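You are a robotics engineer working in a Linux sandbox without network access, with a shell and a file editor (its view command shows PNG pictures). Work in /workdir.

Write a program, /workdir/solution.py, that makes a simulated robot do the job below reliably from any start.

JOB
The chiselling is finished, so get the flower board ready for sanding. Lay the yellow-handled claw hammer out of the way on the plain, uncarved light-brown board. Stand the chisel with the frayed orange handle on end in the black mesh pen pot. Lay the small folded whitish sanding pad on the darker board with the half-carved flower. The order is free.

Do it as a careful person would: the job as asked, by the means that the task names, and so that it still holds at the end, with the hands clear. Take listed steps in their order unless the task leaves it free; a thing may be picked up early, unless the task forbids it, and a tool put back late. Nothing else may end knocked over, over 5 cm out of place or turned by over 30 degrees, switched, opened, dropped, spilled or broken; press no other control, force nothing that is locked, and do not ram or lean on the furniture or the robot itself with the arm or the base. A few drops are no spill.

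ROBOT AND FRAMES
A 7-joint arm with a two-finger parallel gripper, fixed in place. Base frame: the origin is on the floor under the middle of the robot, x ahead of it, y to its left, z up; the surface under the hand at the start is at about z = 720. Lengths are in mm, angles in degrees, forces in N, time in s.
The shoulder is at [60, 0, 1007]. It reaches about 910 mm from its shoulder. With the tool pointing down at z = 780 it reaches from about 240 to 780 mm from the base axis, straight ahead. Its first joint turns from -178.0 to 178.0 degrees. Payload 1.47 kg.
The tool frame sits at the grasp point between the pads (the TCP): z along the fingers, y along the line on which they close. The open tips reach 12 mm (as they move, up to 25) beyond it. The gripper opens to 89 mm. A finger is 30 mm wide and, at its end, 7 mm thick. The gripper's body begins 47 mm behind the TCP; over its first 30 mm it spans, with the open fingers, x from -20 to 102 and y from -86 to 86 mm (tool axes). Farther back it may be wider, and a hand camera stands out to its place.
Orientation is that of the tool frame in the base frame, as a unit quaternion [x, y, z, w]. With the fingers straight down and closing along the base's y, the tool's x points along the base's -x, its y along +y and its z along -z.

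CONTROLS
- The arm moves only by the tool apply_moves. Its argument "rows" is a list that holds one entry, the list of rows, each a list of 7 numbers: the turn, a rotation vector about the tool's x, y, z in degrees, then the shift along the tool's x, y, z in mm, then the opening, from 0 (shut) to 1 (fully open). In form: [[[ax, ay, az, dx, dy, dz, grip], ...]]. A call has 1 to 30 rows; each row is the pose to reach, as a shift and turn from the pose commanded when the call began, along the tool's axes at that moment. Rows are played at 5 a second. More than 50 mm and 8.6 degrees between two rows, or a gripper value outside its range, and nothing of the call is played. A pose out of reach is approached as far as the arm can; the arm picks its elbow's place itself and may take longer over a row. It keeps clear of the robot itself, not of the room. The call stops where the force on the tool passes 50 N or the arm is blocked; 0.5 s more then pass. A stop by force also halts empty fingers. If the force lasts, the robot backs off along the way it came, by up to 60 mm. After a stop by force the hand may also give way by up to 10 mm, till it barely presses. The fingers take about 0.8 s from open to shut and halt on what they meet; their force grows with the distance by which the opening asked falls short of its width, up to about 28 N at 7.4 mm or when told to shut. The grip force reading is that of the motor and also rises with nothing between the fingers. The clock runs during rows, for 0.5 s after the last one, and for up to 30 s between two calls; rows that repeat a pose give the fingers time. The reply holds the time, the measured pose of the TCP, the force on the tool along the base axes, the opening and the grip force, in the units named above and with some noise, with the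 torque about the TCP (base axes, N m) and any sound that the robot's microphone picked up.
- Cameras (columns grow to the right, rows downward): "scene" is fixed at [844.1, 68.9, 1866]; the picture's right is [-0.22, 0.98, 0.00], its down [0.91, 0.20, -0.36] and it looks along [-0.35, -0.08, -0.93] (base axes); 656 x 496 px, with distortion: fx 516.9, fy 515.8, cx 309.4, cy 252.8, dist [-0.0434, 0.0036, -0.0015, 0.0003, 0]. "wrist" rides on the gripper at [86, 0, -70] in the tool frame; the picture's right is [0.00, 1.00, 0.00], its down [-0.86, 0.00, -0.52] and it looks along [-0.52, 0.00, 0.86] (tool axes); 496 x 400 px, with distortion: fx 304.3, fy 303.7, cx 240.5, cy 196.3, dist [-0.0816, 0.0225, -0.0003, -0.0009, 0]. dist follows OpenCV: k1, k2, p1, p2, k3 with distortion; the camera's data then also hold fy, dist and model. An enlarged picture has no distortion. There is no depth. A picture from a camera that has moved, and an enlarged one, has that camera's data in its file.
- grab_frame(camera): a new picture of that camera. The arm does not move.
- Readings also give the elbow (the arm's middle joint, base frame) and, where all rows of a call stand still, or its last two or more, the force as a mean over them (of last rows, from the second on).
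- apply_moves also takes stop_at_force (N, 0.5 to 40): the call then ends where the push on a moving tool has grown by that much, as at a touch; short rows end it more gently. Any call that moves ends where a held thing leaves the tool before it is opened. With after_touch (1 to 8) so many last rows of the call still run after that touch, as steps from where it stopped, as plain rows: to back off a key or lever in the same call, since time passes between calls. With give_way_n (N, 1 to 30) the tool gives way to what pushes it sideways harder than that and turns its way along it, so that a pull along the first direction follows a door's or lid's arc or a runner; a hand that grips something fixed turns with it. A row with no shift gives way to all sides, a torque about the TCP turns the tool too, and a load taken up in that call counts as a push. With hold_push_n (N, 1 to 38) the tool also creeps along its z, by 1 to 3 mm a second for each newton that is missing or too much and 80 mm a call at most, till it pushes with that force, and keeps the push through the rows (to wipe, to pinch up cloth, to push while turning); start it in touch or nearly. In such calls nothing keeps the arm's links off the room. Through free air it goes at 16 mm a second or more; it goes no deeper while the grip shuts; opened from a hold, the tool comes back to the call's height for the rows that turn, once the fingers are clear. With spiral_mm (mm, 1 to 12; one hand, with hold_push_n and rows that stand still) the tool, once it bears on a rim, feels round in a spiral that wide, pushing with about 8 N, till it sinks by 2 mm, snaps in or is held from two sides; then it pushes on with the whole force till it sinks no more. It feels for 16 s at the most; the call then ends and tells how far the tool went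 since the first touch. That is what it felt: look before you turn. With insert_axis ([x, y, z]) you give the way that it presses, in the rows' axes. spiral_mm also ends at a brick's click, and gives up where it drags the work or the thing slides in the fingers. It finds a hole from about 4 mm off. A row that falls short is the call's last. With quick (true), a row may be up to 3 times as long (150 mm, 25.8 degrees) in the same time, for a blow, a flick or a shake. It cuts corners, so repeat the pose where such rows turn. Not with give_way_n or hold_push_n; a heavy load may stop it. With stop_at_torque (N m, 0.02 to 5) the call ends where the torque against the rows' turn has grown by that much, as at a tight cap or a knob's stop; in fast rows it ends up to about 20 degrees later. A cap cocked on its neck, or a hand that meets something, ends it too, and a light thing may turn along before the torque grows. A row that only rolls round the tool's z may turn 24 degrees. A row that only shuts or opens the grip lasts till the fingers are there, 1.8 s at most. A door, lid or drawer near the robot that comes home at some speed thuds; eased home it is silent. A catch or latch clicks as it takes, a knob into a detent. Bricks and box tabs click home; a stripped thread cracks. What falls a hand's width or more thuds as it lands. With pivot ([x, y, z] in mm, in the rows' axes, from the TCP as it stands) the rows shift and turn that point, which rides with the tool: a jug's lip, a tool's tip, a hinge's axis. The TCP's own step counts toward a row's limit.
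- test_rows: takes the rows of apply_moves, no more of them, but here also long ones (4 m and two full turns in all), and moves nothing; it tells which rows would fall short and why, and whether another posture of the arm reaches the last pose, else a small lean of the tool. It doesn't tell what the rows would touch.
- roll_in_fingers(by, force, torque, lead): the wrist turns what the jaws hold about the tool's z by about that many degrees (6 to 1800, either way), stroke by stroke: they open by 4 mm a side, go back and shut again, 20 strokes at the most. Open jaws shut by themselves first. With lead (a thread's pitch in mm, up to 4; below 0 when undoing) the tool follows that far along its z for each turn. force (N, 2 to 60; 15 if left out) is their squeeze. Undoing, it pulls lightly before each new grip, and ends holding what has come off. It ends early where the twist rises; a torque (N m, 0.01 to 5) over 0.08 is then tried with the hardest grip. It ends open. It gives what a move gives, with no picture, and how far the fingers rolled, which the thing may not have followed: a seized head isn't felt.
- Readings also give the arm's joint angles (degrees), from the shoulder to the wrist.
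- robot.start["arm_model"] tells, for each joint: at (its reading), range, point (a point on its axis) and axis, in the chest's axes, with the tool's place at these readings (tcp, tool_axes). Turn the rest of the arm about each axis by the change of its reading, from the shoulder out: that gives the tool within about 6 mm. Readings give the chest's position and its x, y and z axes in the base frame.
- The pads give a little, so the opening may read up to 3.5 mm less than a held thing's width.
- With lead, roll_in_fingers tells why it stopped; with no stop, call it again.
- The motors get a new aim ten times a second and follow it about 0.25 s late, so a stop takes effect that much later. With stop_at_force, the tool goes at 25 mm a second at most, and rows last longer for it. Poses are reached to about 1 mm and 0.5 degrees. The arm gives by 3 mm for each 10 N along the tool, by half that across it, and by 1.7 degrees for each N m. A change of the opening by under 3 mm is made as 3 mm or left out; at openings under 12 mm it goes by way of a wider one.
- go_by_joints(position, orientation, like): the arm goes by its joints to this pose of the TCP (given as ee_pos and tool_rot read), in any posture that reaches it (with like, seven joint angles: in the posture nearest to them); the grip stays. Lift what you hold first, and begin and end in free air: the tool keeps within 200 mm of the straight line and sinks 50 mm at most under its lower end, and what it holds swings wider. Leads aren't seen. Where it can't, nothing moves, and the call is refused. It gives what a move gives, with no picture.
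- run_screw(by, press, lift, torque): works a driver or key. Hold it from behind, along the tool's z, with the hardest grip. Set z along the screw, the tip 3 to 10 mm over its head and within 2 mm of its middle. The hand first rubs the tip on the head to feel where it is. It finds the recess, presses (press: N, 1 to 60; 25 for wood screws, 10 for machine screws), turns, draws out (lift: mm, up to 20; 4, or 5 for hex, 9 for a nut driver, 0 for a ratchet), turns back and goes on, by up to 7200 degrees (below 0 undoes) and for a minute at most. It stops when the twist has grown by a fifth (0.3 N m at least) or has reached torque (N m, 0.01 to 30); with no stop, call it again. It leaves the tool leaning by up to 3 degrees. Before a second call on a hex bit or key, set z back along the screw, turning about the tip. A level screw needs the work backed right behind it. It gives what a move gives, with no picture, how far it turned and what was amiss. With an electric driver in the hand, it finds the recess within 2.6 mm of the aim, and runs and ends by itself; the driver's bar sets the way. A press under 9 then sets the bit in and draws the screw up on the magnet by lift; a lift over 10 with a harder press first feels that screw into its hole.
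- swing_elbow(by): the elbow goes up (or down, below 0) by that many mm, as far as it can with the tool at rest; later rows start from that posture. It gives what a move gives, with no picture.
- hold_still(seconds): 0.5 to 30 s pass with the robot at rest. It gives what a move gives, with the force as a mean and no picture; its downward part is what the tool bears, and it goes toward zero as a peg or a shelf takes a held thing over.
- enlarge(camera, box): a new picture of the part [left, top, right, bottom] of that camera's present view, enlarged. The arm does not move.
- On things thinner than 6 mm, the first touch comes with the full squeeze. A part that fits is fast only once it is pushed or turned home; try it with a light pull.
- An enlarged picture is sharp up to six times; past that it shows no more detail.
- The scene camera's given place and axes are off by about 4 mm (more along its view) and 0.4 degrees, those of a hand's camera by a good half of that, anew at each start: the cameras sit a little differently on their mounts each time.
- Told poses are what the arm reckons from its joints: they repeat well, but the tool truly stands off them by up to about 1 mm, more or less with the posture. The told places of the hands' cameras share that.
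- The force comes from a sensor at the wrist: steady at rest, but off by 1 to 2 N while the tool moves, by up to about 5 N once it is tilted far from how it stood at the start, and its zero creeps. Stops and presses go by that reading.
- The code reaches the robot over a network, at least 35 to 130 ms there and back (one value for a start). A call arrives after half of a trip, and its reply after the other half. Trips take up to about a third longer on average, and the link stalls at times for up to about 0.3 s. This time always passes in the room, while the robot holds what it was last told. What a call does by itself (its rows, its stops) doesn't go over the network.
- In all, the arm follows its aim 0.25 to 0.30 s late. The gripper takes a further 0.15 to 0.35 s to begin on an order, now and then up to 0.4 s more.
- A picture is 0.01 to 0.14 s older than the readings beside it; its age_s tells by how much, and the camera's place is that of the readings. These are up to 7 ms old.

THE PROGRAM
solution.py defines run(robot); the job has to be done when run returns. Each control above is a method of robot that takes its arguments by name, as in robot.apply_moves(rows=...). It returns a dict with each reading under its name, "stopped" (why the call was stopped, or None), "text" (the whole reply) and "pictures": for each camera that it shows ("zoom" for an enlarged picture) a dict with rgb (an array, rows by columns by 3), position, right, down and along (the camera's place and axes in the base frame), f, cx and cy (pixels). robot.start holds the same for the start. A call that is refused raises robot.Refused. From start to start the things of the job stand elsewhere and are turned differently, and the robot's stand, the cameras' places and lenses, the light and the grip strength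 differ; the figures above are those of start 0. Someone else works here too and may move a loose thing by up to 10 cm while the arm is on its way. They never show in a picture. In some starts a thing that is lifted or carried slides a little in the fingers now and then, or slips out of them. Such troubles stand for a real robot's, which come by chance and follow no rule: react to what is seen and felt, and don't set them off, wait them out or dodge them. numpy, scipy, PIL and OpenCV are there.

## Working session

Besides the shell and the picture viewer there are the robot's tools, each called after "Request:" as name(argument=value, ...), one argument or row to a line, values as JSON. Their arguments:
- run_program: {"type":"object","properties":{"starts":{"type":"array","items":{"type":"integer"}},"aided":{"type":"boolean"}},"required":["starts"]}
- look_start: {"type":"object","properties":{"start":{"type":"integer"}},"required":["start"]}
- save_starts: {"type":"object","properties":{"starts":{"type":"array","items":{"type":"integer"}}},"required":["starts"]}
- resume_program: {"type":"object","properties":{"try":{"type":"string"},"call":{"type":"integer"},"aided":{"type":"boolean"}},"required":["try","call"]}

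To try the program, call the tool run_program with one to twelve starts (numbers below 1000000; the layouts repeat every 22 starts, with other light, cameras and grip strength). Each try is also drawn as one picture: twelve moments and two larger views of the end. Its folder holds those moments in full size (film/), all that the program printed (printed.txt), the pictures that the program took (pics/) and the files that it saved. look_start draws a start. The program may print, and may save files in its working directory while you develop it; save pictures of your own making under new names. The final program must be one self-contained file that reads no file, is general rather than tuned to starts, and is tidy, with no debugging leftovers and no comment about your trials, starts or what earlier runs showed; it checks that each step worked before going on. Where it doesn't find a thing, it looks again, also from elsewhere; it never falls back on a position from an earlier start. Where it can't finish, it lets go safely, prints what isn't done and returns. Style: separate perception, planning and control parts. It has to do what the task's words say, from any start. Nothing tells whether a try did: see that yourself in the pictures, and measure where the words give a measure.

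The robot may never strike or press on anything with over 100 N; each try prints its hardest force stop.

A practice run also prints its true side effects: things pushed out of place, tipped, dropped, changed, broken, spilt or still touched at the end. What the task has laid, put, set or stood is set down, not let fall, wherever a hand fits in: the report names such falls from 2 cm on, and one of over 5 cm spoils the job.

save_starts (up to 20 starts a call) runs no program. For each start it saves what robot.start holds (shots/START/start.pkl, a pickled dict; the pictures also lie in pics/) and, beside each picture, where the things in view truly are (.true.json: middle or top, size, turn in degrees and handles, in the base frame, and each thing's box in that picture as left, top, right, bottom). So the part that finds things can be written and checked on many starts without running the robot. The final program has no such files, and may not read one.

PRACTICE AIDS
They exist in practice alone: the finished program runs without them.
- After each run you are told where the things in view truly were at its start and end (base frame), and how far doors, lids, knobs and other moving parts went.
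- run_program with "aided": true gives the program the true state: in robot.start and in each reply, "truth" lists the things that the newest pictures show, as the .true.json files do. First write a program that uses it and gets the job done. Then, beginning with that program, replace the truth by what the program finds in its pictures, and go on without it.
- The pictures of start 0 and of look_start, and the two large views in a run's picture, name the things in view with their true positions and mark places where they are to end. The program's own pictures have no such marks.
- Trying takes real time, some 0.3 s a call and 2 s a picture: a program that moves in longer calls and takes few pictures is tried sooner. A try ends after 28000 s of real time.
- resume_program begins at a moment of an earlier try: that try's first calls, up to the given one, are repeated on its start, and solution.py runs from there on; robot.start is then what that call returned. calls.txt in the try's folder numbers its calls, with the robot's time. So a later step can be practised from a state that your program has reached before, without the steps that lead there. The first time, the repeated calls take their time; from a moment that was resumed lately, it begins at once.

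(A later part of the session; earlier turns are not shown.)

```bash
cd /workdir && cat src/b_perc.py
```

```text
# ------------------------------------------------------------------ perception

CLOTH = np.array([0.80, 0.60, 0.70])


def ramp(value, start, end):
    return np.clip((value - start) / (end - start), 0, 1)


def hue_sat_val(rgb):
    hue, sat, val = cv2.split(cv2.cvtColor(rgb, cv2.COLOR_RGB2HSV))
    return (hue + 90) % 360 - 90, sat, val


def balanced(rgb):
    """The picture without its colour cast and at standard brightness, judged by the pink cloth if that is in it."""
    hue, sat, val = hue_sat_val(rgb)
    cloth = (hue > -70) & (hue < -3) & (sat > 0.15) & (sat < 0.45) & (val > 0.4)
    unclipped = cloth & (val < 0.98)
    if cloth.mean() < 0.02 or unclipped.mean() < 0.002:
        return rgb
    tint = np.median(rgb[unclipped], axis=0)
    exposure = np.clip(CLOTH[1] / np.median(rgb[cloth][:, 1]), 0.7, 1.35)
    return rgb * (exposure * (CLOTH / CLOTH[1]) / (tint / tint[1])).astype(np.float32)


def colour_maps(rgb):
    """For each colour of the job, how well each pixel fits it (0 to 1; 'black' is left unbounded).

    'any' holds all three channels, for edges between whatever colours.
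    """
    rgb = balanced(cv2.GaussianBlur(rgb.astype(np.float32) / 255, (0, 0), 0.6))
    hue, sat, val = hue_sat_val(rgb)
    tones = np.log(rgb + 0.03)
    red, green, blue = cv2.split(tones)

    def band(a, b, c, d):
        return np.minimum(ramp(hue, a, b), ramp(hue, d, c))

    wood = band(2, 9, 32, 38) * ramp(sat, 0.38, 0.52) * ramp(val, 0.15, 0.25)
    white = ramp(sat, 0.2, 0.12) * ramp(val, 0.35, 0.5)
    teal = band(160, 175, 215, 235) * ramp(sat, 0.12, 0.25)
    return {
        "yellow": band(32, 39, 58, 66) * ramp(sat, 0.45, 0.65) * ramp(val, 0.25, 0.4),
        "wood": wood,
        "orange": wood * ramp(hue, 20, 23) * ramp(sat, 0.45, 0.58),
        "brown": wood * ramp(hue, 24, 21),
        "frayed": band(15, 22, 36, 42) * ramp(sat, 0.25, 0.35) * ramp(sat, 0.68, 0.58) * ramp(val, 0.3, 0.42),
        "bare": np.maximum(band(-80, -65, -2, 6) * ramp(sat, 0.08, 0.15) * ramp(val, 0.3, 0.42),
                           band(40, 55, 130, 150) * ramp(sat, 0.55, 0.45) * ramp(sat, 0.06, 0.12)),
        "white": white,
        "teal": teal,
        "pad": np.maximum(white, teal),
        "dark": ramp(val, 0.46, 0.34) * ramp(sat, 0.55, 0.42),
        "black": 2 * (-0.85 - green - 3 * np.maximum(green - (red + blue) / 2, 0)),
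        "any": 2 * tones,
    }


Probe = namedtuple("Probe", "colour weight points normals")
Shape = namedtuple("Shape", "probes core yaws threshold slack", defaults=(1.2,))


def patch(colour, weight, z, along, across, count=(8, 3)):
    """Points inside a thing that should have a colour."""
    points = [(x, y, z) for x in np.linspace(*along, count[0]) for y in np.linspace(*across, count[1])]
    return Probe(colour, weight, np.array(points), None)


def edge(colour, weight, z, start, end, count):
    """Points on a line that should have the colour on its left and not on its right."""
    run = np.subtract(end, start, dtype=float)
    points = [(*(start + run * (i + 0.5) / count), z) for i in range(count)]
    return Probe(colour, weight, np.array(points), np.tile([run[1], -run[0], 0] / np.hypot(*run), (count, 1)))


def flanks(colour, weight, z, stations, half_widths, count=12):
    """Both long edges of a thing with the given half widths along its axis."""
    xs = np.linspace(stations[0], stations[-1], count)
    points = [(x, side * np.interp(x, stations, half_widths), z) for side in (1, -1) for x in xs]
    return Probe(colour, weight, np.array(points), np.repeat([[0, 1.0, 0], [0, -1.0, 0]], count, axis=0))


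def ring(colour, weight, z, size, count=32):
    normals = np.array([unit(360 * i / count) for i in range(count)])
    return Probe(colour, weight, normals * size + z * UP, normals)


def board_shape(colour, length, width):
    x, y = length / 2, width / 2
    return Shape([patch(colour, 2, 17, (12 - x, x - 12), (12 - y, y - 12), (8, 4)),
                  flanks("wood", 2, 9, (8 - x, x - 8), (y, y)),
                  edge("wood", 1, 9, (x, -y), (x, y), 8), edge("wood", 1, 9, (-x, y), (-x, -y), 8)],
                 core=48, yaws=np.arange(0, 180, 5), threshold=0.72, slack=6.0)


HANDLE = (-36, -10, 15, 35, 47), (14.6, 15, 14.2, 12.3, 10.8)       # the chisel's: stations and half widths
BOARD_SIZES = {"plain board": (280, 150), "flower board": (367, 178)}

# Each thing's x runs along it: from the hammer's head to its grip, to the chisel's tip, to the pad's wide end.
SHAPES = {
    "hammer": Shape([patch("yellow", 2, 18, (-70, 70), (-9, 9), (10, 2)),
                     flanks("yellow", 2, 14, (-72, -30, 68), (13.8, 13.3, 14.8)),
                     edge("yellow", 1, 21, (-76, 9), (-76, -9), 4), edge("yellow", 0.5, 23, (77, -9), (77, 9), 4),
                     patch("dark", 1, 15, (-113, -103), (-42, 42), (2, 6)),
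                     patch("dark", 1, 20, (95, 165), (-8, 8), (5, 2))],
                    core=9, yaws=np.arange(0, 360, 6), threshold=0.62),
    "chisel": Shape([patch("orange", 3, 17, (-38, 44), (-6, 6), (8, 2)), flanks("any", 3, 15, *HANDLE),
                     edge("orange", 1, 21, (50, -6), (50, 6), 4), edge("any", 1.5, 17, (-63, 9), (-63, -9), 4),
                     patch("dark", 1, 9, (60, 140), (-2, 2), (8, 2)), flanks("any", 2.5, 9, (75, 140), (4.5, 5.5), 8)],
                    core=9, yaws=np.arange(0, 360, 6), threshold=0.78),
    "pad": Shape([patch("pad", 1, 7, (-62, 62), (-6, 6), (10, 2)), patch("white", 1, 7, (-38, 58), (-6, 6), (8, 2)),
                  patch("teal", 1, 7, (-64, -53), (-5, 5), (3, 2)),
                  flanks("pad", 3, 6, (-66, -10, 30, 66), (9.5, 14.2, 16, 16.3)),
                  edge("pad", 0.7, 7, (69, -12), (69, 12), 4), edge("pad", 0.7, 7, (-69, 7), (-69, -7), 4)],
                 core=9, yaws=np.arange(0, 360, 6), threshold=0.58),
    "pot": Shape([patch("black", 1, 3, (-22, 22), (-22, 22), (4, 4)),
                  ring("black", 3, 3, POT_RADIUS - 1), ring("black", 1, POT_RIM - TABLE - 1, POT_RADIUS)],
                 core=15, yaws=np.zeros(1), threshold=0.55),
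    "plain board": board_shape("orange", *BOARD_SIZES["plain board"]),
    "flower board": board_shape("brown", *BOARD_SIZES["flower board"]),
}


class View:
    """One picture with its camera."""

    def __init__(self, picture):
        self.position = np.array(picture["position"], float)
        self.axes = np.array([picture[key] for key in ("right", "down", "along")], float)
        self.focal = picture["f"], picture.get("fy", picture["f"])
        self.centre = picture["cx"], picture["cy"]
        self.lens = list(picture["dist"]) if "dist" in picture else [0.0] * 5
        self.maps = colour_maps(picture["rgb"])
        self.height, self.width = picture["rgb"].shape[:2]

    def project(self, points):
        x, y, depth = np.moveaxis((points - self.position) @ self.axes.T, -1, 0)
        depth = np.maximum(depth, 1.0)
        x, y = np.clip(x / depth, -3, 3), np.clip(y / depth, -3, 3)
        k1, k2, p1, p2, k3 = self.lens
        r2 = np.minimum(x * x + y * y, 1.5)
        gain = 1 + r2 * (k1 + r2 * (k2 + r2 * k3))
        u = x * gain + 2 * p1 * x * y + p2 * (r2 + 2 * x * x)
        v = y * gain + 2 * p2 * x * y + p1 * (r2 + 2 * y * y)
        return np.stack([u * self.focal[0] + self.centre[0], v * self.focal[1] + self.centre[1]], -1)

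    def hide(self, solids):
        """Leave out of account what lies behind convex solids, each given by its corners."""
        hidden = np.zeros((self.height, self.width), np.uint8)
        for corners in solids:
            cv2.fillConvexPoly(hidden, cv2.convexHull(self.project(corners).astype(np.int32)), 1)
        for values in self.maps.values():
            values[hidden > 0] = np.nan

    def sample(self, colour, points):
        """The colour's fit at rows of points; NaN where they are hidden or outside the picture."""
        pixels = self.project(points).astype(np.float32)
        return cv2.remap(self.maps[colour], pixels, None, cv2.INTER_LINEAR, borderValue=np.nan)

    def match(self, probes, origins, axes, gaps):
        """How well probes fit in each of many poses (1 at best), and what share of them is in sight.

        Edges are judged at the given gaps to either side of them.
        """
        total = seen = 0.0
        for probe in probes:
            points = origins[:, None] + probe.points @ axes.transpose(0, 2, 1)
            if probe.normals is None:
                fit = np.clip(self.sample(probe.colour, points), 0, 1)
            else:
                normals = probe.normals @ axes.transpose(0, 2, 1)
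                step = np.hstack([self.sample(probe.colour, points - gap * normals)
                                  - self.sample(probe.colour, points + gap * normals) for gap in gaps])
                fit = np.tanh(np.linalg.norm(step, axis=2)) if probe.colour == "any" else np.clip(step, -1, 1)
            total = total + probe.weight * np.nan_to_num(fit).mean(axis=1)
            seen = seen + probe.weight * np.isfinite(fit).mean(axis=1)
        return total / np.maximum(seen, 1e-6), seen / sum(probe.weight for probe in probes)

    def match_lying(self, shape, rows, floor, gaps):
        """The same for a shape that lies at height floor; a row holds x, y and yaw."""
        origins = np.column_stack([rows[:, :2], np.full(len(rows), floor)])
        return self.match(shape.probes, origins, Rotation.from_euler("z", rows[:, 2:], degrees=True).as_matrix(), gaps)

    def pixel_size(self, point):
        return np.linalg.norm(point - self.position) / self.focal[0]


def climb(score, start, steps, rounds=5):
    """The local maximum of a score that takes many rows of parameters at once."""
    best = np.array(start, float)
    moves = np.array(list(product(*[(0, -step, step) if step else (0,) for step in steps])), float)
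    for _ in range(rounds):
        for _ in range(8):
            pick = np.argmax(score(best + moves))
            best = best + moves[pick]
            if pick == 0:
                break
        moves = moves / 2
    return best


def find(view, name, near=None, floor=TABLE):
    """The best fit of a thing that lies at height floor, near a point or anywhere in reach; None if it is poor."""
    shape = SHAPES[name]
    step = max(6.0, shape.core / 3)

    def score(rows, gaps):
        fit, seen = view.match_lying(shape, rows, floor, gaps)
        return fit * np.minimum(1, seen / 0.65)

    middle, span = (SHOULDER, 950) if near is None else (near, 140)
    x, y = np.meshgrid(*[np.arange(value - span, value + span, step) for value in middle[:2]])
    body = shape.probes[0]
    grid = np.dstack([x, y, np.full(x.shape, floor + body.points[0, 2])])
    cover = np.mean([np.nan_to_num(np.clip(view.sample(body.colour, grid + shape.core * unit(angle)), 0, 1))
                     for angle in range(0, 360, 60)], axis=0)
    seeds = grid[(cover > 0.45) & (radius((x, y)) > 200) & (radius((x, y)) < 950) & (x > -150)]
    if not len(seeds):
        return None
    rough = np.array([score(np.column_stack([seeds[:, :2], np.full(len(seeds), yaw)]), [step]) for yaw in shape.yaws])
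    fits = []
    for _ in range(5):
        k, i = np.unravel_index(np.argmax(rough), rough.shape)
        rough[np.ix_(np.abs(wrap(shape.yaws - shape.yaws[k])) < 40,
                     np.linalg.norm(seeds - seeds[i], axis=1) < 4 * step)] = -1
        gap = max(shape.slack, view.pixel_size(seeds[i]))
        row = climb(lambda rows: score(rows, [gap, 2 * gap, step]), [*seeds[i, :2], shape.yaws[k]],
                    [step / 2, step / 2, 2.0 * (len(shape.yaws) > 1)])
        fits.append(Spot(at_height(row, floor), wrap(row[2]), score(row[None], [max(step / 2, 2 * gap)])[0]))
    best = max(fits, key=lambda spot: spot.score)
    return best if best.score >= shape.threshold else None


def has_moved(view, name, spot, tolerance):
    """Whether the picture shows that a thing is no longer within tolerance of a spot."""
    shifts = (-tolerance / 2, 0, tolerance / 2)
    rows = np.array([*spot.point[:2], spot.yaw]) + np.array(list(product(shifts, shifts, [0])))
    fit, seen = view.match_lying(SHAPES[name], rows, spot.point[2], [tolerance / 2])
    return seen.min() > 0.3 and fit.max() < SHAPES[name].threshold


def beside(view, colour, spot, along, offsets):
    """The share of a colour over a finger's width, at offsets to the left and to the right of a thing's axis."""
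    points = [[spot.place(along + x, side * offset, 8) for x in range(-16, 17, 4)]
              for side in (1, -1) for offset in offsets]
    shares = np.ma.masked_invalid(view.sample(colour, np.array(points))).mean(axis=1)
    return shares.reshape(2, -1)


def lies_on_board(view, spot, grip):
    """Whether there is wood right beside a thing where the fingers are to go."""
    wood = beside(view, "wood", spot, grip.alongs[0], grip.width / 2 + np.arange(4, 11, 2)).filled(0)
    return wood.mean(axis=1).max() > 0.4


def finger_room(view, spot, grip, along):
    """The free room to the left and to the right of a thing, up to 30 mm."""
    gaps = np.arange(4, 31)
    free = beside(view, "wood" if spot.point[2] > TABLE else "bare", spot, along, grip.width / 2 + gaps).filled(1)
    return np.where(free < 0.7, gaps, gaps[-1]).min(axis=1)


def wrist_camera_error(view, pose, opening):
    """By how much the wrist camera misplaces what is near the hand, in the tool's axes, judged by the fingertips."""
    y, z, axes = opening / 2, fingertip_reach(opening), pose.axes
    tips = [edge("black", 1, z, (-13, y), (13, y), 10), edge("black", 1, z, (15, y + 1), (15, y + 6), 5),
            edge("black", 1, z, (13, -y), (-13, -y), 10), edge("black", 1, z, (15, -y - 6), (15, -y - 1), 5)]

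    def score(rows, gaps):
        return view.match(tips, pose.point + rows @ axes.T, np.tile(axes, (len(rows), 1, 1)), gaps)[0]

    rows = box(*[np.arange(-9, 10)] * 3)
    best = climb(lambda rows: score(rows, [0.4, 0.8, 1.2]), rows[np.argmax(score(rows, [1, 2]))], [0.5] * 3, rounds=4)
    return best if score(best[None], [1.2])[0] > 0.6 else np.zeros(3)


HELD_CHISEL = [patch("frayed", 1, 12, (-57, -50), (-8, 8), (2, 4)), edge("frayed", 2, 0, (-63, 8), (-63, -8), 6),
               patch("wood", 1, 12, (-30, 10), (-6, 6), (4, 2)), flanks("any", 3, 0, *HANDLE),
               edge("dark", 1.5, 8.3, (50.5, 4), (50.5, -4), 4), patch("dark", 1, 9, (55, 62), (-4, 4), (2, 2)),
               flanks("any", 1, 0, (56, 64), (9.5, 9.5), 3), patch("dark", 1, 0, (85, 145), (-1, 1), (6, 1)),
               edge("any", 0.5, 0, (149, -3), (149, 3), 3)]


def held_chisel(view, pose, hold):
    """The chisel's hold, changed if the wrist camera shows that it has slid or pivoted; None if it does not fit."""
    axes = pose.axes

    def score(rows, gaps):
        holds = [Hold(hold.depth, *row) for row in rows]
        origins = pose.point + np.array([each.place(0) for each in holds]) @ axes.T
        return view.match(HELD_CHISEL, origins, axes @ np.array([each.axes for each in holds]), gaps)[0]

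    rows = hold[1:] + np.array(list(product(range(-20, 11, 2), range(-16, 31, 2))))
    best = climb(lambda rows: score(rows, [0.5, 1, 2]), rows[np.argmax(score(rows, [1.5, 3]))], [1, 1], rounds=3)
    if score(best[None], [1.5])[0] < 0.55:
        return None
    return hold if np.all(np.abs(best - hold[1:]) < (4, 3)) else Hold(hold.depth, *best)


STANDING_HANDLE = [patch("wood", 1, 0, (105, 195), (-7, 7), (10, 2)),
                   flanks("wood", 2, 0, (102, 114, 134, 159, 185), (10.8, 12.3, 14.2, 15, 14.6))]


def standing_chisel(views, pot):
    """The best fit of the chisel standing in the pot: its tip, the direction from tip to butt, and the score."""
    def lines(rows):
        tips = pot.point + np.column_stack([rows[:, :2], np.ones(len(rows))])
        axes = np.column_stack([rows[:, 2:] - rows[:, :2], np.full(len(rows), POT_RIM - TABLE)])
        return tips, axes / np.linalg.norm(axes, axis=1, keepdims=True)

    def score(rows):
        """A row holds where the axis meets the pot's floor and where it passes the rim, from the pot's middle."""
        tips, axes = lines(rows)
        total = 0.0
        for view in views:
            across = np.cross(axes, tips + 150 * axes - view.position)
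            across /= np.linalg.norm(across, axis=1, keepdims=True)
            fit, seen = view.match(STANDING_HANDLE, tips, np.stack([axes, across, np.cross(axes, across)], -1), [2, 5])
            total = total + fit * np.minimum(1, seen / 0.65) / len(views)
        inside = (np.linalg.norm(rows[:, :2], axis=1) < 36) & (np.linalg.norm(rows[:, 2:], axis=1) < 32)
        return np.where(inside, total, 0)

    tips = [np.zeros(2)] + [size * unit(angle)[:2] for size in (16, 32) for angle in range(0, 360, 30)]
    rows = np.array([[*tip, *27 * unit(angle)[:2]] for tip in tips for angle in range(0, 360, 10)])
    best = climb(score, rows[np.argmax(score(rows))], [3, 3, 2, 2], rounds=3)[None]
    tips, axes = lines(best)
    return tips[0], axes[0], score(best)[0]
```

```bash
cd /workdir && cat src/c_plan.py
```

```text
# ------------------------------------------------------------------ planning

GRIPPER = (((-25, 110), (-25, 25), (-110, -45)), ((-22, 22), (-80, 80), (-90, -30)), ((-18, 18), (-40, 40), (-30, 25)))


class Arm:
    """The arm's kinematics."""

    def __init__(self, start):
        model = start["arm_model"]
        chest, origin = np.array(start["chest axes"]).T, np.array(start["chest position"])
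        self.zero, self.limits = np.array(model["at"]), np.array(model["range"])
        self.pivots = np.array(model["point"]) @ chest.T + origin
        hinges = np.array(model["axis"]) @ chest.T
        self.hinges = hinges / np.linalg.norm(hinges, axis=1, keepdims=True)
        self.tcp = chest @ model["tcp"] + origin
        self.tool = Rotation.from_matrix(chest @ np.array(model["tool_axes"]).T).as_matrix()

    def forward(self, joints):
        """The TCP, the tool's axes, and each joint's pivot and hinge."""
        turns = Rotation.from_rotvec(self.hinges * (np.array(joints) - self.zero)[:, None], degrees=True).as_matrix()
        rotation, shift, pivots, hinges = np.eye(3), np.zeros(3), [], []
        for pivot, hinge, step in zip(self.pivots, self.hinges, turns):
            pivots.append(rotation @ pivot + shift)
            hinges.append(rotation @ hinge)
            shift, rotation = shift + rotation @ (pivot - step @ pivot), rotation @ step
        return rotation @ self.tcp + shift, rotation @ self.tool, np.array(pivots), np.array(hinges)

    def solve(self, pose, joints=None):
        """Joint angles for a pose, found from the given ones or from an upright elbow; None if out of reach."""
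        bearing = azimuth(pose.point)
        joints = np.array([bearing, 35, 0, 80, 0, 50, wrap(bearing - pose.yaw)] if joints is None else joints, float)
        goal = pose.axes
        for _ in range(40):
            tcp, axes, pivots, hinges = self.forward(joints)
            error = np.r_[(pose.point - tcp) / 300, Rotation.from_matrix(goal @ axes.T).as_rotvec()]
            if np.linalg.norm(error) < 0.003:
                return joints
            jacobian = np.hstack([np.cross(hinges, tcp - pivots) / 300, hinges]).T
            step = jacobian.T @ np.linalg.solve(jacobian @ jacobian.T + 0.002 * np.eye(6), error)
            step = np.degrees(step) * min(1, 0.4 / np.abs(step).max())
            joints = np.clip(joints + step, self.limits[:, 0] + 5, self.limits[:, 1] - 5)
        return None

    def reaches(self, poses):
        """Whether the arm can take these poses one after the other, with some reach to spare."""
        joints = None
        for pose in poses:
            joints = self.solve(pose.moved(8 * unit(azimuth(pose.point))), joints)
            if joints is None:
                return False
        return True

    def solids(self, joints):
        """Convex solids that cover the arm and the gripper."""
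        tcp, axes, pivots, _ = self.forward(joints)
        ball = np.array([v / np.linalg.norm(v) for v in np.array(list(product((-1, 0, 1), repeat=3))) if v.any()])
        chain = [at_height(pivots[0], TABLE), *pivots[[0, 3, 4, 6]], tcp - 110 * axes[:, 2]]
        links = [np.vstack([a + size * ball, b + size * ball])
                 for a, b, size in zip(chain, chain[1:], (75, 85, 85, 75, 55))]
        return links + [tcp + box(*sides) @ axes.T for sides in GRIPPER]


Grip = namedtuple("Grip", "alongs width height clearance turns tilts outline")
Column = namedtuple("Column", "point radius top")

# Where along a thing it may be taken, its width and the height of its axis there, how near the fingertips come to
# what it lies on, the tool's turns and tilts that suit it, and its outline as boxes (along, half width).
GRIPS = {
    "hammer": Grip((-59,), 28, 13, 3.0, (0, 180), (-10, 25), (((-127, -77), 70), ((-77, 183), 18))),
    "chisel": Grip((9, 0, 18), 30, 15, 2.5, (180,), (-10, 10), (((CHISEL_BUTT, CHISEL_TIP), 19),)),
    "pad": Grip((0, 10, -10), 29, 4, 4.0, (0, 180), (-5, 10), (((-70, 70), 17),)),
}
HOVER, NEAR, CARRY = 120.0, 45.0, 50.0                          # heights over a grasp
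TRAVEL_Z = 1060.0
PARKS = [Pose(polar(400, angle, TRAVEL_Z), angle) for angle in (-75, -110)]
LOOKOUTS = [Pose(polar(480, angle, TRAVEL_Z), angle, 0, tilt) for tilt in (40, 5) for angle in (-40, 0, 40, 80)]


def finger_solids(pose, opening):
    """Convex solids that cover the two fingers."""
    half = opening / 2
    parts = [((-17, 17), (half - 1, half + 11), (-15, fingertip_reach(opening) + 2)),
             ((-17, 17), (half - 1, half + 17), (-15, 8)), ((-17, 17), (half - 1, half + 45), (-47, -14))]
    return [pose.point + (box(*part) * (1, side, 1)) @ pose.axes.T for part in parts for side in (1, -1)]


def chisel_solids(pose, hold):
    """Convex solids that cover the held chisel."""
    parts = [((CHISEL_BUTT - 3, -30), (-23, 23), (-23, 23)), ((-30, 66), (-17, 17), (-17, 17)),
             ((66, CHISEL_TIP), (-8, 8), (-8, 8))]
    return [pose.point + (hold.place(0) + box(*part) @ hold.axes.T) @ pose.axes.T for part in parts]


def outline(name, spot):
    """Convex solids that cover a thing."""
    return [np.array([spot.place(*corner) for corner in box(along, (-half, half), (0, 30))])
            for along, half in GRIPS[name].outline]


def pot_column(pot, filled):
    """The room taken by the pot, with or without the chisel leaning in it."""
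    return Column(pot.point, 90, 940) if filled else Column(pot.point, POT_RADIUS + 8, POT_RIM + 8)


def touches(points, column):
    """Whether any of some points is within a column."""
    return bool(np.any((flat_distance(points.T, column.point) < column.radius) & (points[:, 2] < column.top)))


def gripper_points(pose):
    """Points that fill the gripper."""
    points = np.vstack([box(*[np.linspace(*side, 5) for side in sides]) for sides in GRIPPER])
    return pose.point + points @ pose.axes.T


def path(start, goal, shares):
    """Poses between two poses, on an arc round the shoulder and turning the short way for the wrist."""
    ends = [np.array([radius(pose.point), azimuth(pose.point), pose.point[2],
                      wrap(pose.yaw - azimuth(pose.point)), pose.roll, pose.tilt]) for pose in (start, goal)]
    steps = [ends[0] + (ends[1] - ends[0]) * share for share in shares]
    return [Pose(polar(*step[:3]), step[1] + step[3], *step[4:]) for step in steps]


def with_tips_at(pose, openings, z):
    """A pose moved along the fingers until the lowest fingertip comes down to z at any of these openings."""
    corners = np.vstack([box((-15, 15), (-width / 2 - 7, width / 2 + 7), [fingertip_reach(width)])
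                         for width in openings])
    return pose.backed((pose.point[2] + (corners @ pose.axes[2]).min() - z) / pose.axes[2, 2])


def grasps(spot, grip, along, gaps):
    """Poses for grasping a thing with the given gaps to its left and right, the most upright first."""
    middle = spot.place(along, (gaps[0] - gaps[1]) / 2, grip.height)
    bearing = azimuth(middle)
    options = []
    for spin, skew, roll, tilt in product(grip.turns, (0, -15, 15), range(-30, 31, 5),
                                          range(grip.tilts[0], grip.tilts[1] + 1, 5)):
        pose = Pose(middle, spot.yaw + spin + skew, roll, tilt)
        twist = abs(wrap(pose.yaw - bearing))
        if twist < 168 and (twist > 150 or not skew):
            options.append((np.hypot(roll, 0.7 * tilt) + abs(skew) + twist / 100, pose))
    for _, pose in sorted(options, key=lambda option: option[0]):
        if radius(middle) < 650 or pose.axes[:, 2] @ unit(bearing) > -0.01:
            clearance = max(2.0, grip.clearance - abs(pose.roll) / 4)
            yield with_tips_at(pose, (grip.width, grip.width + sum(gaps)), spot.point[2] + clearance)


def above(pose, height):
    """A pose for looking at a grasp from above; near the end of the arm's reach it is drawn in a little."""
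    inward = np.clip(radius(pose.point) - 660, 0, 25) * height / HOVER
    return pose.backed(height).moved(-inward * unit(azimuth(pose.point)))


class Load(namedtuple("Load", "name grasp spot")):
    """A thing in the hand, with the pose in which it was grasped and the spot where it lay."""

    def spot_at(self, pose):
        spin = pose.yaw - self.grasp.yaw
        return Spot(pose.point + turn(UP, spin) @ (self.spot.point - self.grasp.point), self.spot.yaw + spin)

    def pose_for(self, spot):
        spin = wrap(spot.yaw - self.spot.yaw)
        point = spot.point + turn(UP, spin) @ (self.grasp.point - self.spot.point)
        return self.grasp._replace(point=point, yaw=self.grasp.yaw + spin)

    def points(self, pose):
        """Points that fill the gripper and the thing's underside."""
        spot = self.spot_at(pose)
        under = [spot.place(*point) for along, half in GRIPS[self.name].outline
                 for point in box(np.linspace(*along, 8), np.linspace(-half - 8, half + 8, 5), [-12])]
        return np.vstack([under, gripper_points(pose)])


def laying_poses(load, board):
    """Poses that lay a held thing along a board, the best first."""
    shifts = {"hammer": (-12, -25, -38), "pad": (0, -40, 40)}[load.name]
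    yaws = sorted((board.yaw, board.yaw + 180), key=lambda yaw: abs(wrap(yaw - load.spot.yaw)))
    poses = [load.pose_for(Spot(at_height(board.point + shift * unit(yaw), BOARD_TOP), yaw))
             for yaw in yaws for shift in shifts]
    return [pose for pose in poses if abs(wrap(pose.yaw - azimuth(pose.point))) < 160]


def route(load, start, goal, column):
    """Poses that carry a thing from one pose to another: low, or over the column if that is in the way."""
    poses = [start, goal]
    for z in np.arange(start.point[2], TRAVEL_Z, 15):
        poses = [pose._replace(point=at_height(pose.point, max(z, pose.point[2]))) for pose in (start, goal)]
        if not any(touches(load.points(pose), column) for pose in path(*poses, np.linspace(0, 1, 25))):
            break
    return poses if poses[0].point[2] > start.point[2] else poses[1:]


def rests_on(name, spot, board_name, board):
    """Whether a thing's weight is well within a board, and the thing with it."""
    offsets = np.array([board.local(spot.place(along)) for along in (GRIPS[name].alongs[0] - 10, 30)])
    return bool(np.all(np.abs(offsets) < np.array(BOARD_SIZES[board_name]) / 2 - 20))


Insertion = namedtuple("Insertion", "level look near over down")
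LEAN, TIP_OFFSET = 8.0, 10.5


def chisel_hold(load):
    """How the chisel sits in the fingers just after the grasp."""
    middle, tip = (load.grasp.axes.T @ (load.spot.place(*point) - load.grasp.point)
                   for point in ((0, 0, 15), (CHISEL_TIP, 0, 7)))
    pitch = np.arctan2(tip[2] - middle[2], middle[0] - tip[0])
    return Hold(middle[2] + middle[0] * np.tan(pitch), middle[0] / np.cos(pitch), np.degrees(pitch))


def insertions(hold, pot, start):
    """Ways to turn the chisel tip down and stand it in the pot, the best first.

    Halfway through the turn the pot is in the wrist camera's sight. The chisel is top-heavy, so it is set down
    already leaning on the near side of the rim, where its tip cannot skid away.
    """
    bearing = azimuth(pot.point)
    station = bearing - np.clip(bearing - azimuth(start.point), 38, 50)
    for twist in (90, 70, 50, 105):
        yaw = bearing + twist
        ahead, outward = unit(yaw), unit(yaw - 90)
        level = Pose(polar(520, station, TABLE + 85), station + twist - 15)
        look = Pose(at_height(pot.point - 205 * unit(bearing + 90), TABLE + 210), bearing + 47, 0, 50)
        down = Pose(pot.point + TIP_OFFSET * outward + UP, yaw, LEAN, 90 - hold.pitch)
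        down = down.moved(-down.axes @ hold.place(CHISEL_TIP))
        over = down.moved((POT_RIM - TABLE + 25) * UP - (TIP_OFFSET + 6) * outward)
        yield Insertion(level, look, over.moved(-75 * ahead), over, down)
```

```bash
cd /workdir && cat src/d_ctrl.py src/e_job.py
```

```text
# ------------------------------------------------------------------ control

class Trouble(Exception):
    """A step went wrong in a way that starting it afresh may mend."""


class Hand:
    """Moves the arm and the fingers, and keeps the newest readings."""

    def __init__(self, robot, arm):
        self.robot, self.arm = robot, arm
        self.reading = robot.start
        self.opening = 89.0
        self.holding = False

    @property
    def pose(self):
        return Pose.of(self.reading["ee_pos"], Rotation.from_quat(self.reading["tool_rot"]).as_matrix())

    def play(self, rows, guard=None):
        """Play rows; tell whether the guard ended them. Any other stop is trouble."""
        options = {"stop_at_force": guard} if guard else {}
        try:
            self.reading = self.robot.apply_moves(rows=[np.array(rows, float).tolist()], **options)
        except self.robot.Refused as refusal:
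            raise Trouble(f"a move was refused: {refusal}") from refusal
        stopped = self.reading["stopped"] or ""
        if self.holding and ("left the tool" in stopped or self.reading["width"] < 15):
            self.holding = False
            raise Trouble("it slipped out of the fingers")
        if stopped and not (guard and "as much as was asked" in stopped):
            raise Trouble(f"the arm was {stopped}")
        return bool(stopped)

    def move(self, goal, speed=200.0, guard=None):
        """Go to a pose, at speed in mm/s; with a guard, stop at that force and tell whether it came."""
        start = self.pose
        poses = path(start, goal, np.linspace(0, 1, 9))
        length = sum(np.linalg.norm(b.point - a.point) for a, b in zip(poses, poses[1:]))
        angle = sum(np.degrees(Rotation.from_matrix(a.axes.T @ b.axes).magnitude()) for a, b in zip(poses, poses[1:]))
        count = int(max(5 * length / speed, angle / 7) * (1 if guard else 1.5)) + 1
        if count > 30:
            return self.move(poses[4], speed, guard) or self.move(goal, speed, guard)
        shares = np.arange(1, count + 1) / count
        poses = path(start, goal, shares if guard else shares ** 2 * (3 - 2 * shares))
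        frame = start.axes.T
        return self.play([[*Rotation.from_matrix(frame @ pose.axes).as_rotvec(degrees=True),
                           *frame @ (pose.point - start.point), self.opening / 89] for pose in poses], guard)

    def set_fingers(self, *openings):
        self.opening = openings[-1]
        self.play([[0] * 6 + [opening / 89] for opening in openings])

    def let_go(self, *openings):
        self.holding = False
        self.set_fingers(*openings)

    def wait(self, seconds):
        self.reading = self.robot.hold_still(seconds=seconds)

    def travel(self, goal):
        """Take the empty hand to a pose, passing high over everything."""
        def high(pose):
            return pose._replace(point=polar(min(radius(pose.point), 520), azimuth(pose.point), TRAVEL_Z))

        if self.pose.point[2] < TRAVEL_Z - 30:
            self.move(high(self.pose))
        over = high(goal)
        joints = self.arm.solve(over)
        try:
            self.reading = self.robot.go_by_joints(
                position=over.point.tolist(), orientation=Rotation.from_matrix(over.axes).as_quat().tolist(),
                **({} if joints is None else {"like": joints.tolist()}))
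        except self.robot.Refused:
            self.move(over)
        if np.linalg.norm(self.pose.point - goal.point) > 3:
            self.move(goal)


class Eyes:
    """Takes pictures, with the robot's own parts left out and the cameras' errors corrected as far as known."""

    def __init__(self, robot, arm, hand):
        self.robot, self.arm, self.hand = robot, arm, hand
        self.scene_shift = np.zeros(3)
        self.wrist_error = wrist_camera_error(View(robot.start["pictures"]["wrist"]), hand.pose, robot.start["width"])

    def scene(self, held=()):
        view = View(self.robot.grab_frame(camera="scene")["pictures"]["scene"])
        view.position += self.scene_shift
        view.hide([*self.arm.solids(self.hand.reading["joint angles"]), *held])
        return view

    def wrist(self):
        view = View(self.robot.grab_frame(camera="wrist")["pictures"]["wrist"])
        view.position -= self.hand.pose.axes @ self.wrist_error
        view.hide(finger_solids(self.hand.pose, self.hand.reading["width"]))
        return view


# ------------------------------------------------------------------ the job

PLACES = {"hammer": "plain board", "chisel": "pot", "pad": "flower board"}      # in the order of the work
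ATTEMPTS = 6


class Job:
    """The steps of the job."""

    def __init__(self, robot):
        self.arm = Arm(robot.start)
        self.hand = Hand(robot, self.arm)
        self.eyes = Eyes(robot, self.arm, self.hand)
        self.spots = {}
        self.chisel_stands = False
        self.trail = []

    def survey(self):
        """Look at everything afresh, with the arm out of the way."""
        self.hand.travel(PARKS[0])
        view = self.eyes.scene()
        self.spots = {name: spot for name in SHAPES if (spot := find(view, name))}
        if "pot" in self.spots and standing_chisel([view], self.spots["pot"])[2] > 0.6:
            self.chisel_stands = True
        elif "chisel" in self.spots:
            self.chisel_stands = False

    def search(self, names):
        """Look from elsewhere for those of these things that the survey did not show."""
        for index, pose in enumerate(PARKS[1:] + LOOKOUTS):
            missing = [name for name in names if name not in self.spots]
            if missing:
                self.hand.travel(pose)
                view = self.eyes.wrist() if index else self.eyes.scene()
                self.spots.update({name: spot for name in missing if (spot := find(view, name))})
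        for name in names:
            if name not in self.spots:
                raise Trouble(f"the {name} is nowhere to be seen")

    def is_done(self, name):
        place = PLACES[name]
        if name == "chisel":
            return self.chisel_stands
        return {name, place} <= set(self.spots) and rests_on(name, self.spots[name], place, self.spots[place])

    def put_away(self, name):
        self.search([name, PLACES[name], "pot"])
        if name == "chisel":
            self.stand_chisel()
        elif not self.is_done(name):
            self.lay(name, PLACES[name])

    @property
    def column(self):
        return pot_column(self.spots["pot"], self.chisel_stands)

    def look_at(self, name, spot):
        """A thing's spot as the wrist camera sees it now, and that view."""
        view = self.eyes.wrist()
        seen = find(view, name, spot.point, spot.point[2])
        if seen:
            floor = BOARD_TOP if lies_on_board(view, seen, GRIPS[name]) else TABLE
            seen = seen if floor == seen.point[2] else find(view, name, seen.point, floor)
        if not seen:
            raise Trouble(f"the {name} is no longer where it was")
        return seen, view

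    def correct_scene_camera(self, name, seen):
        """Take a small difference between the two cameras as the scene camera's error."""
        shift = at_height(seen.point - self.spots[name].point, 0)
        if seen.point[2] == TABLE and np.linalg.norm(self.eyes.scene_shift + shift) < 28:
            self.eyes.scene_shift += shift
            self.spots = {key: spot._replace(point=spot.point + shift) for key, spot in self.spots.items()}

    def plan_grasp(self, name, spot, view, suits):
        """A grasp that is in reach, clear of the pot and suits what follows, and how wide to open for it."""
        grip = GRIPS[name]
        rooms = {along: finger_room(view, spot, grip, along) if view else np.full(2, 30) for along in grip.alongs}
        for along in sorted(grip.alongs, key=lambda along: -min(rooms[along].min(), 16)):
            gaps = np.clip((rooms[along] - 7) / 2, 2.5, 9)
            for pose in grasps(spot, grip, along, gaps):
                poses = [above(pose, HOVER), pose, pose.moved(CARRY * UP)]
                if not any(touches(gripper_points(each), self.column) for each in poses) \
                        and self.arm.reaches(poses) and suits(Load(name, pose, spot)):
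                    return pose, grip.width + gaps.sum()
        raise Trouble(f"the {name} is out of reach")

    def pick(self, name, suits=lambda load: True):
        """Close in on a thing under the wrist camera, grasp it and lift it a little."""
        hand, spot = self.hand, self.spots[name]
        grasp, hand.opening = self.plan_grasp(name, spot, None, suits)
        hand.travel(above(grasp, HOVER))
        height = HOVER
        for look in range(6):
            seen, view = self.look_at(name, spot)
            if look == 0:
                self.correct_scene_camera(name, seen)
            settled = flat_distance(seen.point, spot.point) < (8 if height == NEAR else 30)
            settled = settled and abs(wrap(seen.yaw - spot.yaw)) < 10
            spot = seen
            grasp, hand.opening = self.plan_grasp(name, spot, view, suits)
            if settled and height == NEAR:
                break
            height = NEAR if settled else HOVER
            hand.move(above(grasp, height))
        else:
            raise Trouble(f"the {name} does not keep still")
        hand.move(grasp.backed(NEAR - 10), speed=60)
        if hand.move(grasp, speed=15, guard=5) and hand.pose.point[2] > grasp.point[2] + 2:
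            raise Trouble(f"a finger met something beside the {name}")
        self.close_on(name, spot)
        self.trail = [hand.pose]
        self.carry(hand.pose.moved(CARRY * UP), speed=50)
        return Load(name, self.trail[0], spot)

    def close_on(self, name, spot):
        """Shut the fingers on a thing, on the soft pad only as far as needed, and check by feel that they have it."""
        hand, width, opening = self.hand, GRIPS[name].width, self.hand.opening
        for squeeze in (3, 4.5, 6, 8) if name == "pad" else (width,):
            hand.set_fingers(width + 4, width - squeeze, width - squeeze)
            if hand.reading["grip_force"] > 3:
                break
        if name == "hammer" and hand.reading["width"] > width + 3:
            hand.set_fingers(opening, opening)
            hand.move(hand.pose.moved(5 * unit(spot.yaw)), speed=20, guard=5)
            hand.set_fingers(0, 0)
        if hand.reading["grip_force"] <= 3 or not -7 < hand.reading["width"] - width < 3.5:
            raise Trouble(f"the fingers did not close on the {name} as they should")
        hand.holding = True

    def carry(self, *poses, speed=120.0):
        """Move with a thing in the hand, keeping the way for a return."""
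        for pose in poses:
            self.hand.move(pose, speed)
            self.trail.append(pose)

    def set_down(self, name, pose):
        """Lower the held thing to a pose, or until it comes to rest, and open the fingers."""
        hand, width = self.hand, GRIPS[name].width
        hand.move(pose.moved(22 * UP), speed=60)
        hand.move(pose, speed=6, guard=5 if name == "pad" else 10)
        hand.let_go(width + 8, width + 22)
        if name == "pad":
            self.shed_pad()

    def shed_pad(self):
        """The pad's edge can catch on a fingertip; free it before the hand rises.

        While the pad keeps to one finger, that finger is wiped down past it, and at last it is left to hang a little.
        """
        hand = self.hand
        pose = hand.pose
        floor = BOARD_TOP if pose.point[2] > BOARD_TOP + 20 else TABLE
        for height in (2, 2, 2, 35, 45, 55):
            hand.move(with_tips_at(pose, [hand.opening], floor + 15), speed=30)
            seen = find(self.eyes.wrist(), "pad", pose.point, floor)
            aside = seen.local(pose.point)[1] * unit(seen.yaw + 90) if seen else np.zeros(3)
            if seen and np.linalg.norm(aside) < 6:
                return
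            hand.move(with_tips_at(pose, [hand.opening], floor + height), speed=12, guard=15)
            hand.wait(0.5 if height < 15 else 10)
            pose = hand.pose.moved(-aside)
            hand.move(pose, speed=20, guard=8)

    def recover(self, name):
        """Put back whatever is still held and draw the hand away."""
        hand = self.hand
        try:
            if hand.holding:
                for pose in self.trail[:0:-1]:
                    hand.move(pose, speed=120)
                self.set_down(name, self.trail[0])
        except Trouble as trouble:
            print(f"{name}: while putting it back, {trouble}")
        hand.let_go(min(max(hand.reading["width"] + 12, hand.opening), 89))
        if hand.pose.point[2] < TRAVEL_Z - 100:
            hand.move(hand.pose.backed(70), speed=60)

    def lay(self, name, board):
        """Lay a thing on a board, following the board if that is moved meanwhile."""
        hand = self.hand

        def laying_pose(load):
            return next((pose for pose in laying_poses(load, self.spots[board])
                         if not touches(load.points(pose), self.column)
                         and self.arm.reaches([pose.moved(CARRY * UP), pose])), None)

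        load = self.pick(name, suits=lambda load: laying_pose(load) is not None)
        lifted = hand.pose
        for _ in range(3):
            view = self.eyes.scene(outline(name, load.spot_at(lifted)))
            for key in (board, "pot"):
                self.spots[key] = find(view, key, self.spots[key].point) or self.spots[key]
            goal = laying_pose(load)
            if goal is None:
                raise Trouble(f"the {board} is out of reach")
            self.carry(*route(load, lifted, goal.moved(33 * UP), self.column))
            if not has_moved(self.eyes.scene(outline(name, load.spot_at(hand.pose))), board, self.spots[board], 22):
                break
            self.carry(*route(load, hand.pose, lifted, self.column))
        else:
            raise Trouble(f"the {board} does not keep still")
        self.set_down(name, goal)
        hand.move(hand.pose.backed(NEAR), speed=50)

    def plan_insertion(self, hold):
        for way in insertions(hold, self.spots["pot"], self.trail[0]):
            if self.arm.reaches([*way, way.down.backed(90)]):
                return way
        raise Trouble("the pot is out of reach")

    def bring_over_pot(self, hold):
        """Turn the chisel upright, sighting the pot and its own hold on the way, and bring it over the pot."""
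        hand = self.hand
        for _ in range(4):
            expected = self.spots["pot"]
            self.carry(self.plan_insertion(hold).look)
            view = self.eyes.wrist()
            hold = held_chisel(view, hand.pose, hold)
            if hold is None:
                raise Trouble("the chisel sits badly in the fingers")
            view.hide(chisel_solids(hand.pose, hold))
            pot = find(view, "pot", expected.point)
            if pot and flat_distance(pot.point, expected.point) < 25:
                self.correct_scene_camera("pot", pot)
                self.spots["pot"] = expected = pot
                way = self.plan_insertion(hold)
                self.carry(way.near, way.over)
                pot = find(self.eyes.scene(chisel_solids(hand.pose, hold)), "pot", expected.point)
                if not pot or flat_distance(pot.point, expected.point) < 12:
                    return way
                self.carry(way.near)
            self.spots["pot"] = pot or find(self.eyes.scene(), "pot", expected.point) or expected
        raise Trouble("it is not clear where the pot stands")

    def stand_chisel(self):
        """Stand the chisel in the pot, tip down."""
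        hand = self.hand
        load = self.pick("chisel")
        hold = chisel_hold(load)
        self.carry(*route(load, hand.pose, self.plan_insertion(hold).level, self.column))
        way = self.bring_over_pot(hold)
        if hand.move(way.down.moved(25 * UP), speed=25, guard=4):
            raise Trouble("the chisel met something on its way into the pot")
        if not hand.move(way.down.moved(-10 * UP), speed=5, guard=2):
            raise Trouble("the chisel did not reach the bottom of the pot")
        hand.let_go(32, 35, 38, 41, 44, 50, 70)
        hand.move(hand.pose.backed(90), speed=60)
        self.chisel_stands = standing_chisel([self.eyes.wrist()], self.spots["pot"])[2] > 0.45


def run(robot):
    job = Job(robot)
    attempts = dict.fromkeys(PLACES, 0)
    try:
        job.survey()
        while pending := [name for name in PLACES if not job.is_done(name) and attempts[name] < ATTEMPTS]:
            name = pending[0]
            attempts[name] += 1
            try:
                job.put_away(name)
            except Trouble as trouble:
                print(f"{name}: {trouble}")
                job.recover(name)
            job.survey()
    except Trouble as trouble:
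        print(f"giving up: {trouble}")
    undone = [f"the {name} is not at the {place}" for name, place in PLACES.items() if not job.is_done(name)]
    print("not done: " + "; ".join(undone) if undone else "done")
```

```bash
cd /workdir && cat dev/hook.py dev/build.sh dev/lib.py dev/plancheck.py dev/lg.sh
```

```text
# ---- dev hook
_run=run
def run(robot):
    log=open('log.txt','w'); truth=[]
    import json, builtins, pickle
    np.set_printoptions(precision=1,suppress=True,legacy='1.25')
    last={}
    class Spy:
        def __getattr__(s,k):
            a=getattr(robot,k)
            if k in('start','Refused'): return a
            def f(**kw):
                r=a(**kw); s.n=getattr(s,'__dict__').get('n',0)+1
                if 'ee_pos' in r and k!='grab_frame':
                    p=Pose.of(r['ee_pos'],Rotation.from_quat(r['tool_rot']).as_matrix()); last['p']=p
                    print(s.n,k[:5],len(kw['rows'][0]) if 'rows' in kw else '',kw.get('stop_at_force',''),'t',r['time'],r['ee_pos'],'o %.0f %.0f %.0f'%(wrap(p.yaw),p.roll,p.tilt),'F',r['ft_force'],'T',r['torque'],'w',r['width'],r['grip_force'],'q',[round(v) for v in r['joint angles']],(r['stopped'] or '')[:70],[x for x in r if 'reach' in x or 'sound' in x or 'heard' in x] or '',file=log)
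                else:
                    print(s.n,k,kw,file=log)
                    if 'truth' in r:
                        truth.append((s.n,r['truth']))
                        print('      ',' '.join(f"{t['name'][:6]} {t['centre']} {t.get('yaw')} {t.get('tilt')};" for t in r['truth'] if t['name'][:4] in('claw','flat','fold','pen ','prac','half')),file=log)
                return r
            return f
    G=globals()
    def spy(name,show):
        fn=G[name]
        def g(*a,**k):
            r=fn(*a,**k); print('    ',name,show(a,r),file=log); return r
        G[name]=g
    spy('find',lambda a,f:(a[1],f and (f.point.round(1),round(f.yaw,1),round(f.score,2))))
    spy('held_chisel',lambda a,h:(np.array(a[2]),h and np.array(h)))
    spy('standing_chisel',lambda a,r:((r[0]-a[1].point).round(),round(np.degrees(np.arccos(r[1][2]))),round(r[2],2)))
    spy('wrist_camera_error',lambda a,r:r)
    spy('has_moved',lambda a,r:(a[1],r))
    _lg=Hand.let_go
    def let_go(self,*o):
        if self.holding and len(o)>3: self.robot.grab_frame(camera='wrist'); self.robot.grab_frame(camera='scene')
        _lg(self,*o)
    Hand.let_go=let_go
    def print(*a,file=None):
        builtins.print(*a,file=log)
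        if file is None: builtins.print(*a)
    G['print']=print
    if 'wrist' not in robot.start.get('pictures',{}) or robot.start['width']<80:
        r=robot.apply_moves(rows=[[[0,0,0,0,0,0,1]]]); r['pictures']=robot.grab_frame(camera='wrist')['pictures']; robot.start={**robot.start,**r}
    st={k:v for k,v in robot.start.items() if k!='pictures'}; st['pictures']={'wrist':{k:v for k,v in robot.start['pictures']['wrist'].items()}}
    pickle.dump(st,open('start.pkl','wb'))
    try: _run(Spy())
    finally: log.close(); json.dump(truth,open('truth.json','w'))
cd /workdir; cat src/a_head.py src/b_perc.py src/c_plan.py src/d_ctrl.py src/e_job.py > solution.py
[ "$1" = dev ] && cat dev/hook.py >> solution.py
python3 -c "import ast;ast.parse(open('/workdir/solution.py').read())"; wc -l solution.py
import sys,pickle,json,glob,re,numpy as np,cv2
for f in ('a_head','b_perc','c_plan'): exec(open(f'/workdir/src/{f}.py').read())
sys.path.insert(0,'/workdir/dev')
from mont import mont
from geo import load, ortho
np.set_printoptions(precision=1,suppress=True,linewidth=200)
def tool_of(pic,start):
    """tool point and axes for a wrist picture, from the start's mount"""
    A0=Rotation.from_quat(start['tool_rot']).as_matrix(); p0=np.array(start['ee_pos']); c=start['pictures']['wrist']
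    C0=np.array([c[k] for k in('right','down','along')]).T; C=np.array([pic[k] for k in('right','down','along')]).T
    A=Rotation.from_matrix(C@C0.T@A0).as_matrix(); return np.array(pic['position'])-A@(A0.T@(np.array(c['position'])-p0)),A
def run_start(run):
    s=int(run.split('start')[1]); 
    try: return pickle.load(open(f'/workdir/shots/{s}/start.pkl','rb'))
    except FileNotFoundError: return None
def pics(run):
    """(file, truth) for the pictures of a run, in order"""
    fs=[f for f in sorted(glob.glob(f'/workdir/runs/{run}/pics/*.png')) if not f.split('/')[-1].startswith('000')]
    tr=json.load(open(f'/workdir/runs/{run}/truth.json'))
    return list(zip(fs,[{t['name'][:4]:t for t in x[1]} for x in tr],[x[0] for x in tr]))
def truth_spots(things):
    o={}
    for t in things:
        n=t['name']
        if n.startswith('claw'): y=t['yaw']-90; o['hammer']=(np.array(t['centre'])-28*unit(y)-6*unit(y+90),y)
        if n.startswith('flat c'): o['chisel']=(np.array(t['centre'])-44*unit(t['yaw']),t['yaw'])
        if n.startswith('pen pot'): o['pot']=(np.array(t['centre']),0)
        if n.startswith('practice'): o['plain board']=(np.array(t['centre']),t['yaw'])
        if n.startswith('half'): o['flower board']=(np.array(t['centre']),t['yaw'])
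        if n.startswith('folded'):
            C=np.array(t['corners']); a=C[0]+C[3]-C[1]-C[2]; o['pad']=(C.mean(0),np.degrees(np.arctan2(a[1],a[0])))
    return o
import sys,json,pickle,time
exec(open('dev/evalscene.py').read().split('if __name__')[0]); exec(open('src/d_ctrl.py').read()); exec(open('src/e_job.py').read())
for s in range(22):
    st=pickle.load(open(f'shots/{s}/start.pkl','rb')); T=truth_spots(json.load(open(f'shots/{s}/pics/000_scene.true.json'))['things'])
    S={k:Spot(at_height(v[0],TABLE),v[1]) for k,v in T.items()}
    class Rb: start=st
    J=Job(Rb); arm=J.arm; out=f'{s:2d}'; t0=time.time()
    for name,board in [('hammer','plain board'),('pad','flower board')]:
        lp=lambda g,sp: next((p for p in laying_poses(name,g,sp,S[board]) if arm.reaches([p.moved(CARRY*UP),p])),None)
        g,o=J.plan_grasp(name,S[name],None,lambda g,sp: lp(g,sp) is not None); p=lp(g,S[name])
        out+=f' | {name} z{g.point[2]:.1f} rel{wrap(g.yaw-azimuth(g.point)):.0f} {g.roll} {g.tilt} -> r{radius(p.point):.0f} rel{wrap(p.yaw-azimuth(p.point)):.0f} off{flat_distance(p.point,S[board].point):.0f} lift{carry_lift(name,g,S[name],g,p,S["pot"]):.0f}'
    g,o=J.plan_grasp('chisel',S['chisel'],None,lambda g,sp:True); h=chisel_hold(g,S['chisel'])
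    out+=f' | chisel z{g.point[2]:.1f} {g.roll} {g.tilt} tip{h.tip.round()}'
    for k,w in enumerate(insertions(h,S['pot'],g)):
        ok=arm.reaches([w.level,*path(w.level,w.upright,(0.5,)),*w[1:],w.down.backed(90)]); out+=f' {int(ok)}'
    w=next(insertions(h,S['pot'],g))
    out+=f' tilt{w.down.tilt:.0f} ax{(w.down.axes@h.axis).round(2)} out{unit(azimuth(S["pot"].point)).round(2)}'
    print(out,'%.1f'%(time.time()-t0))
# usage: lg.sh rundir from to
sed -E 's/np.float64//g; s/array//g; s/ +/ /g; s/ q \[[^]]*\]//; s/grab_frame \{.camera.: .(.*).\}/pic \1/' $1/log.txt | awk -v a=$2 -v b=$3 '/^[0-9]+ /{n=$1} n>=a && n<=b' | grep -v "^ claw h\|^ flat c\|^ pen po\|^ folded" | cut -c1-170
```

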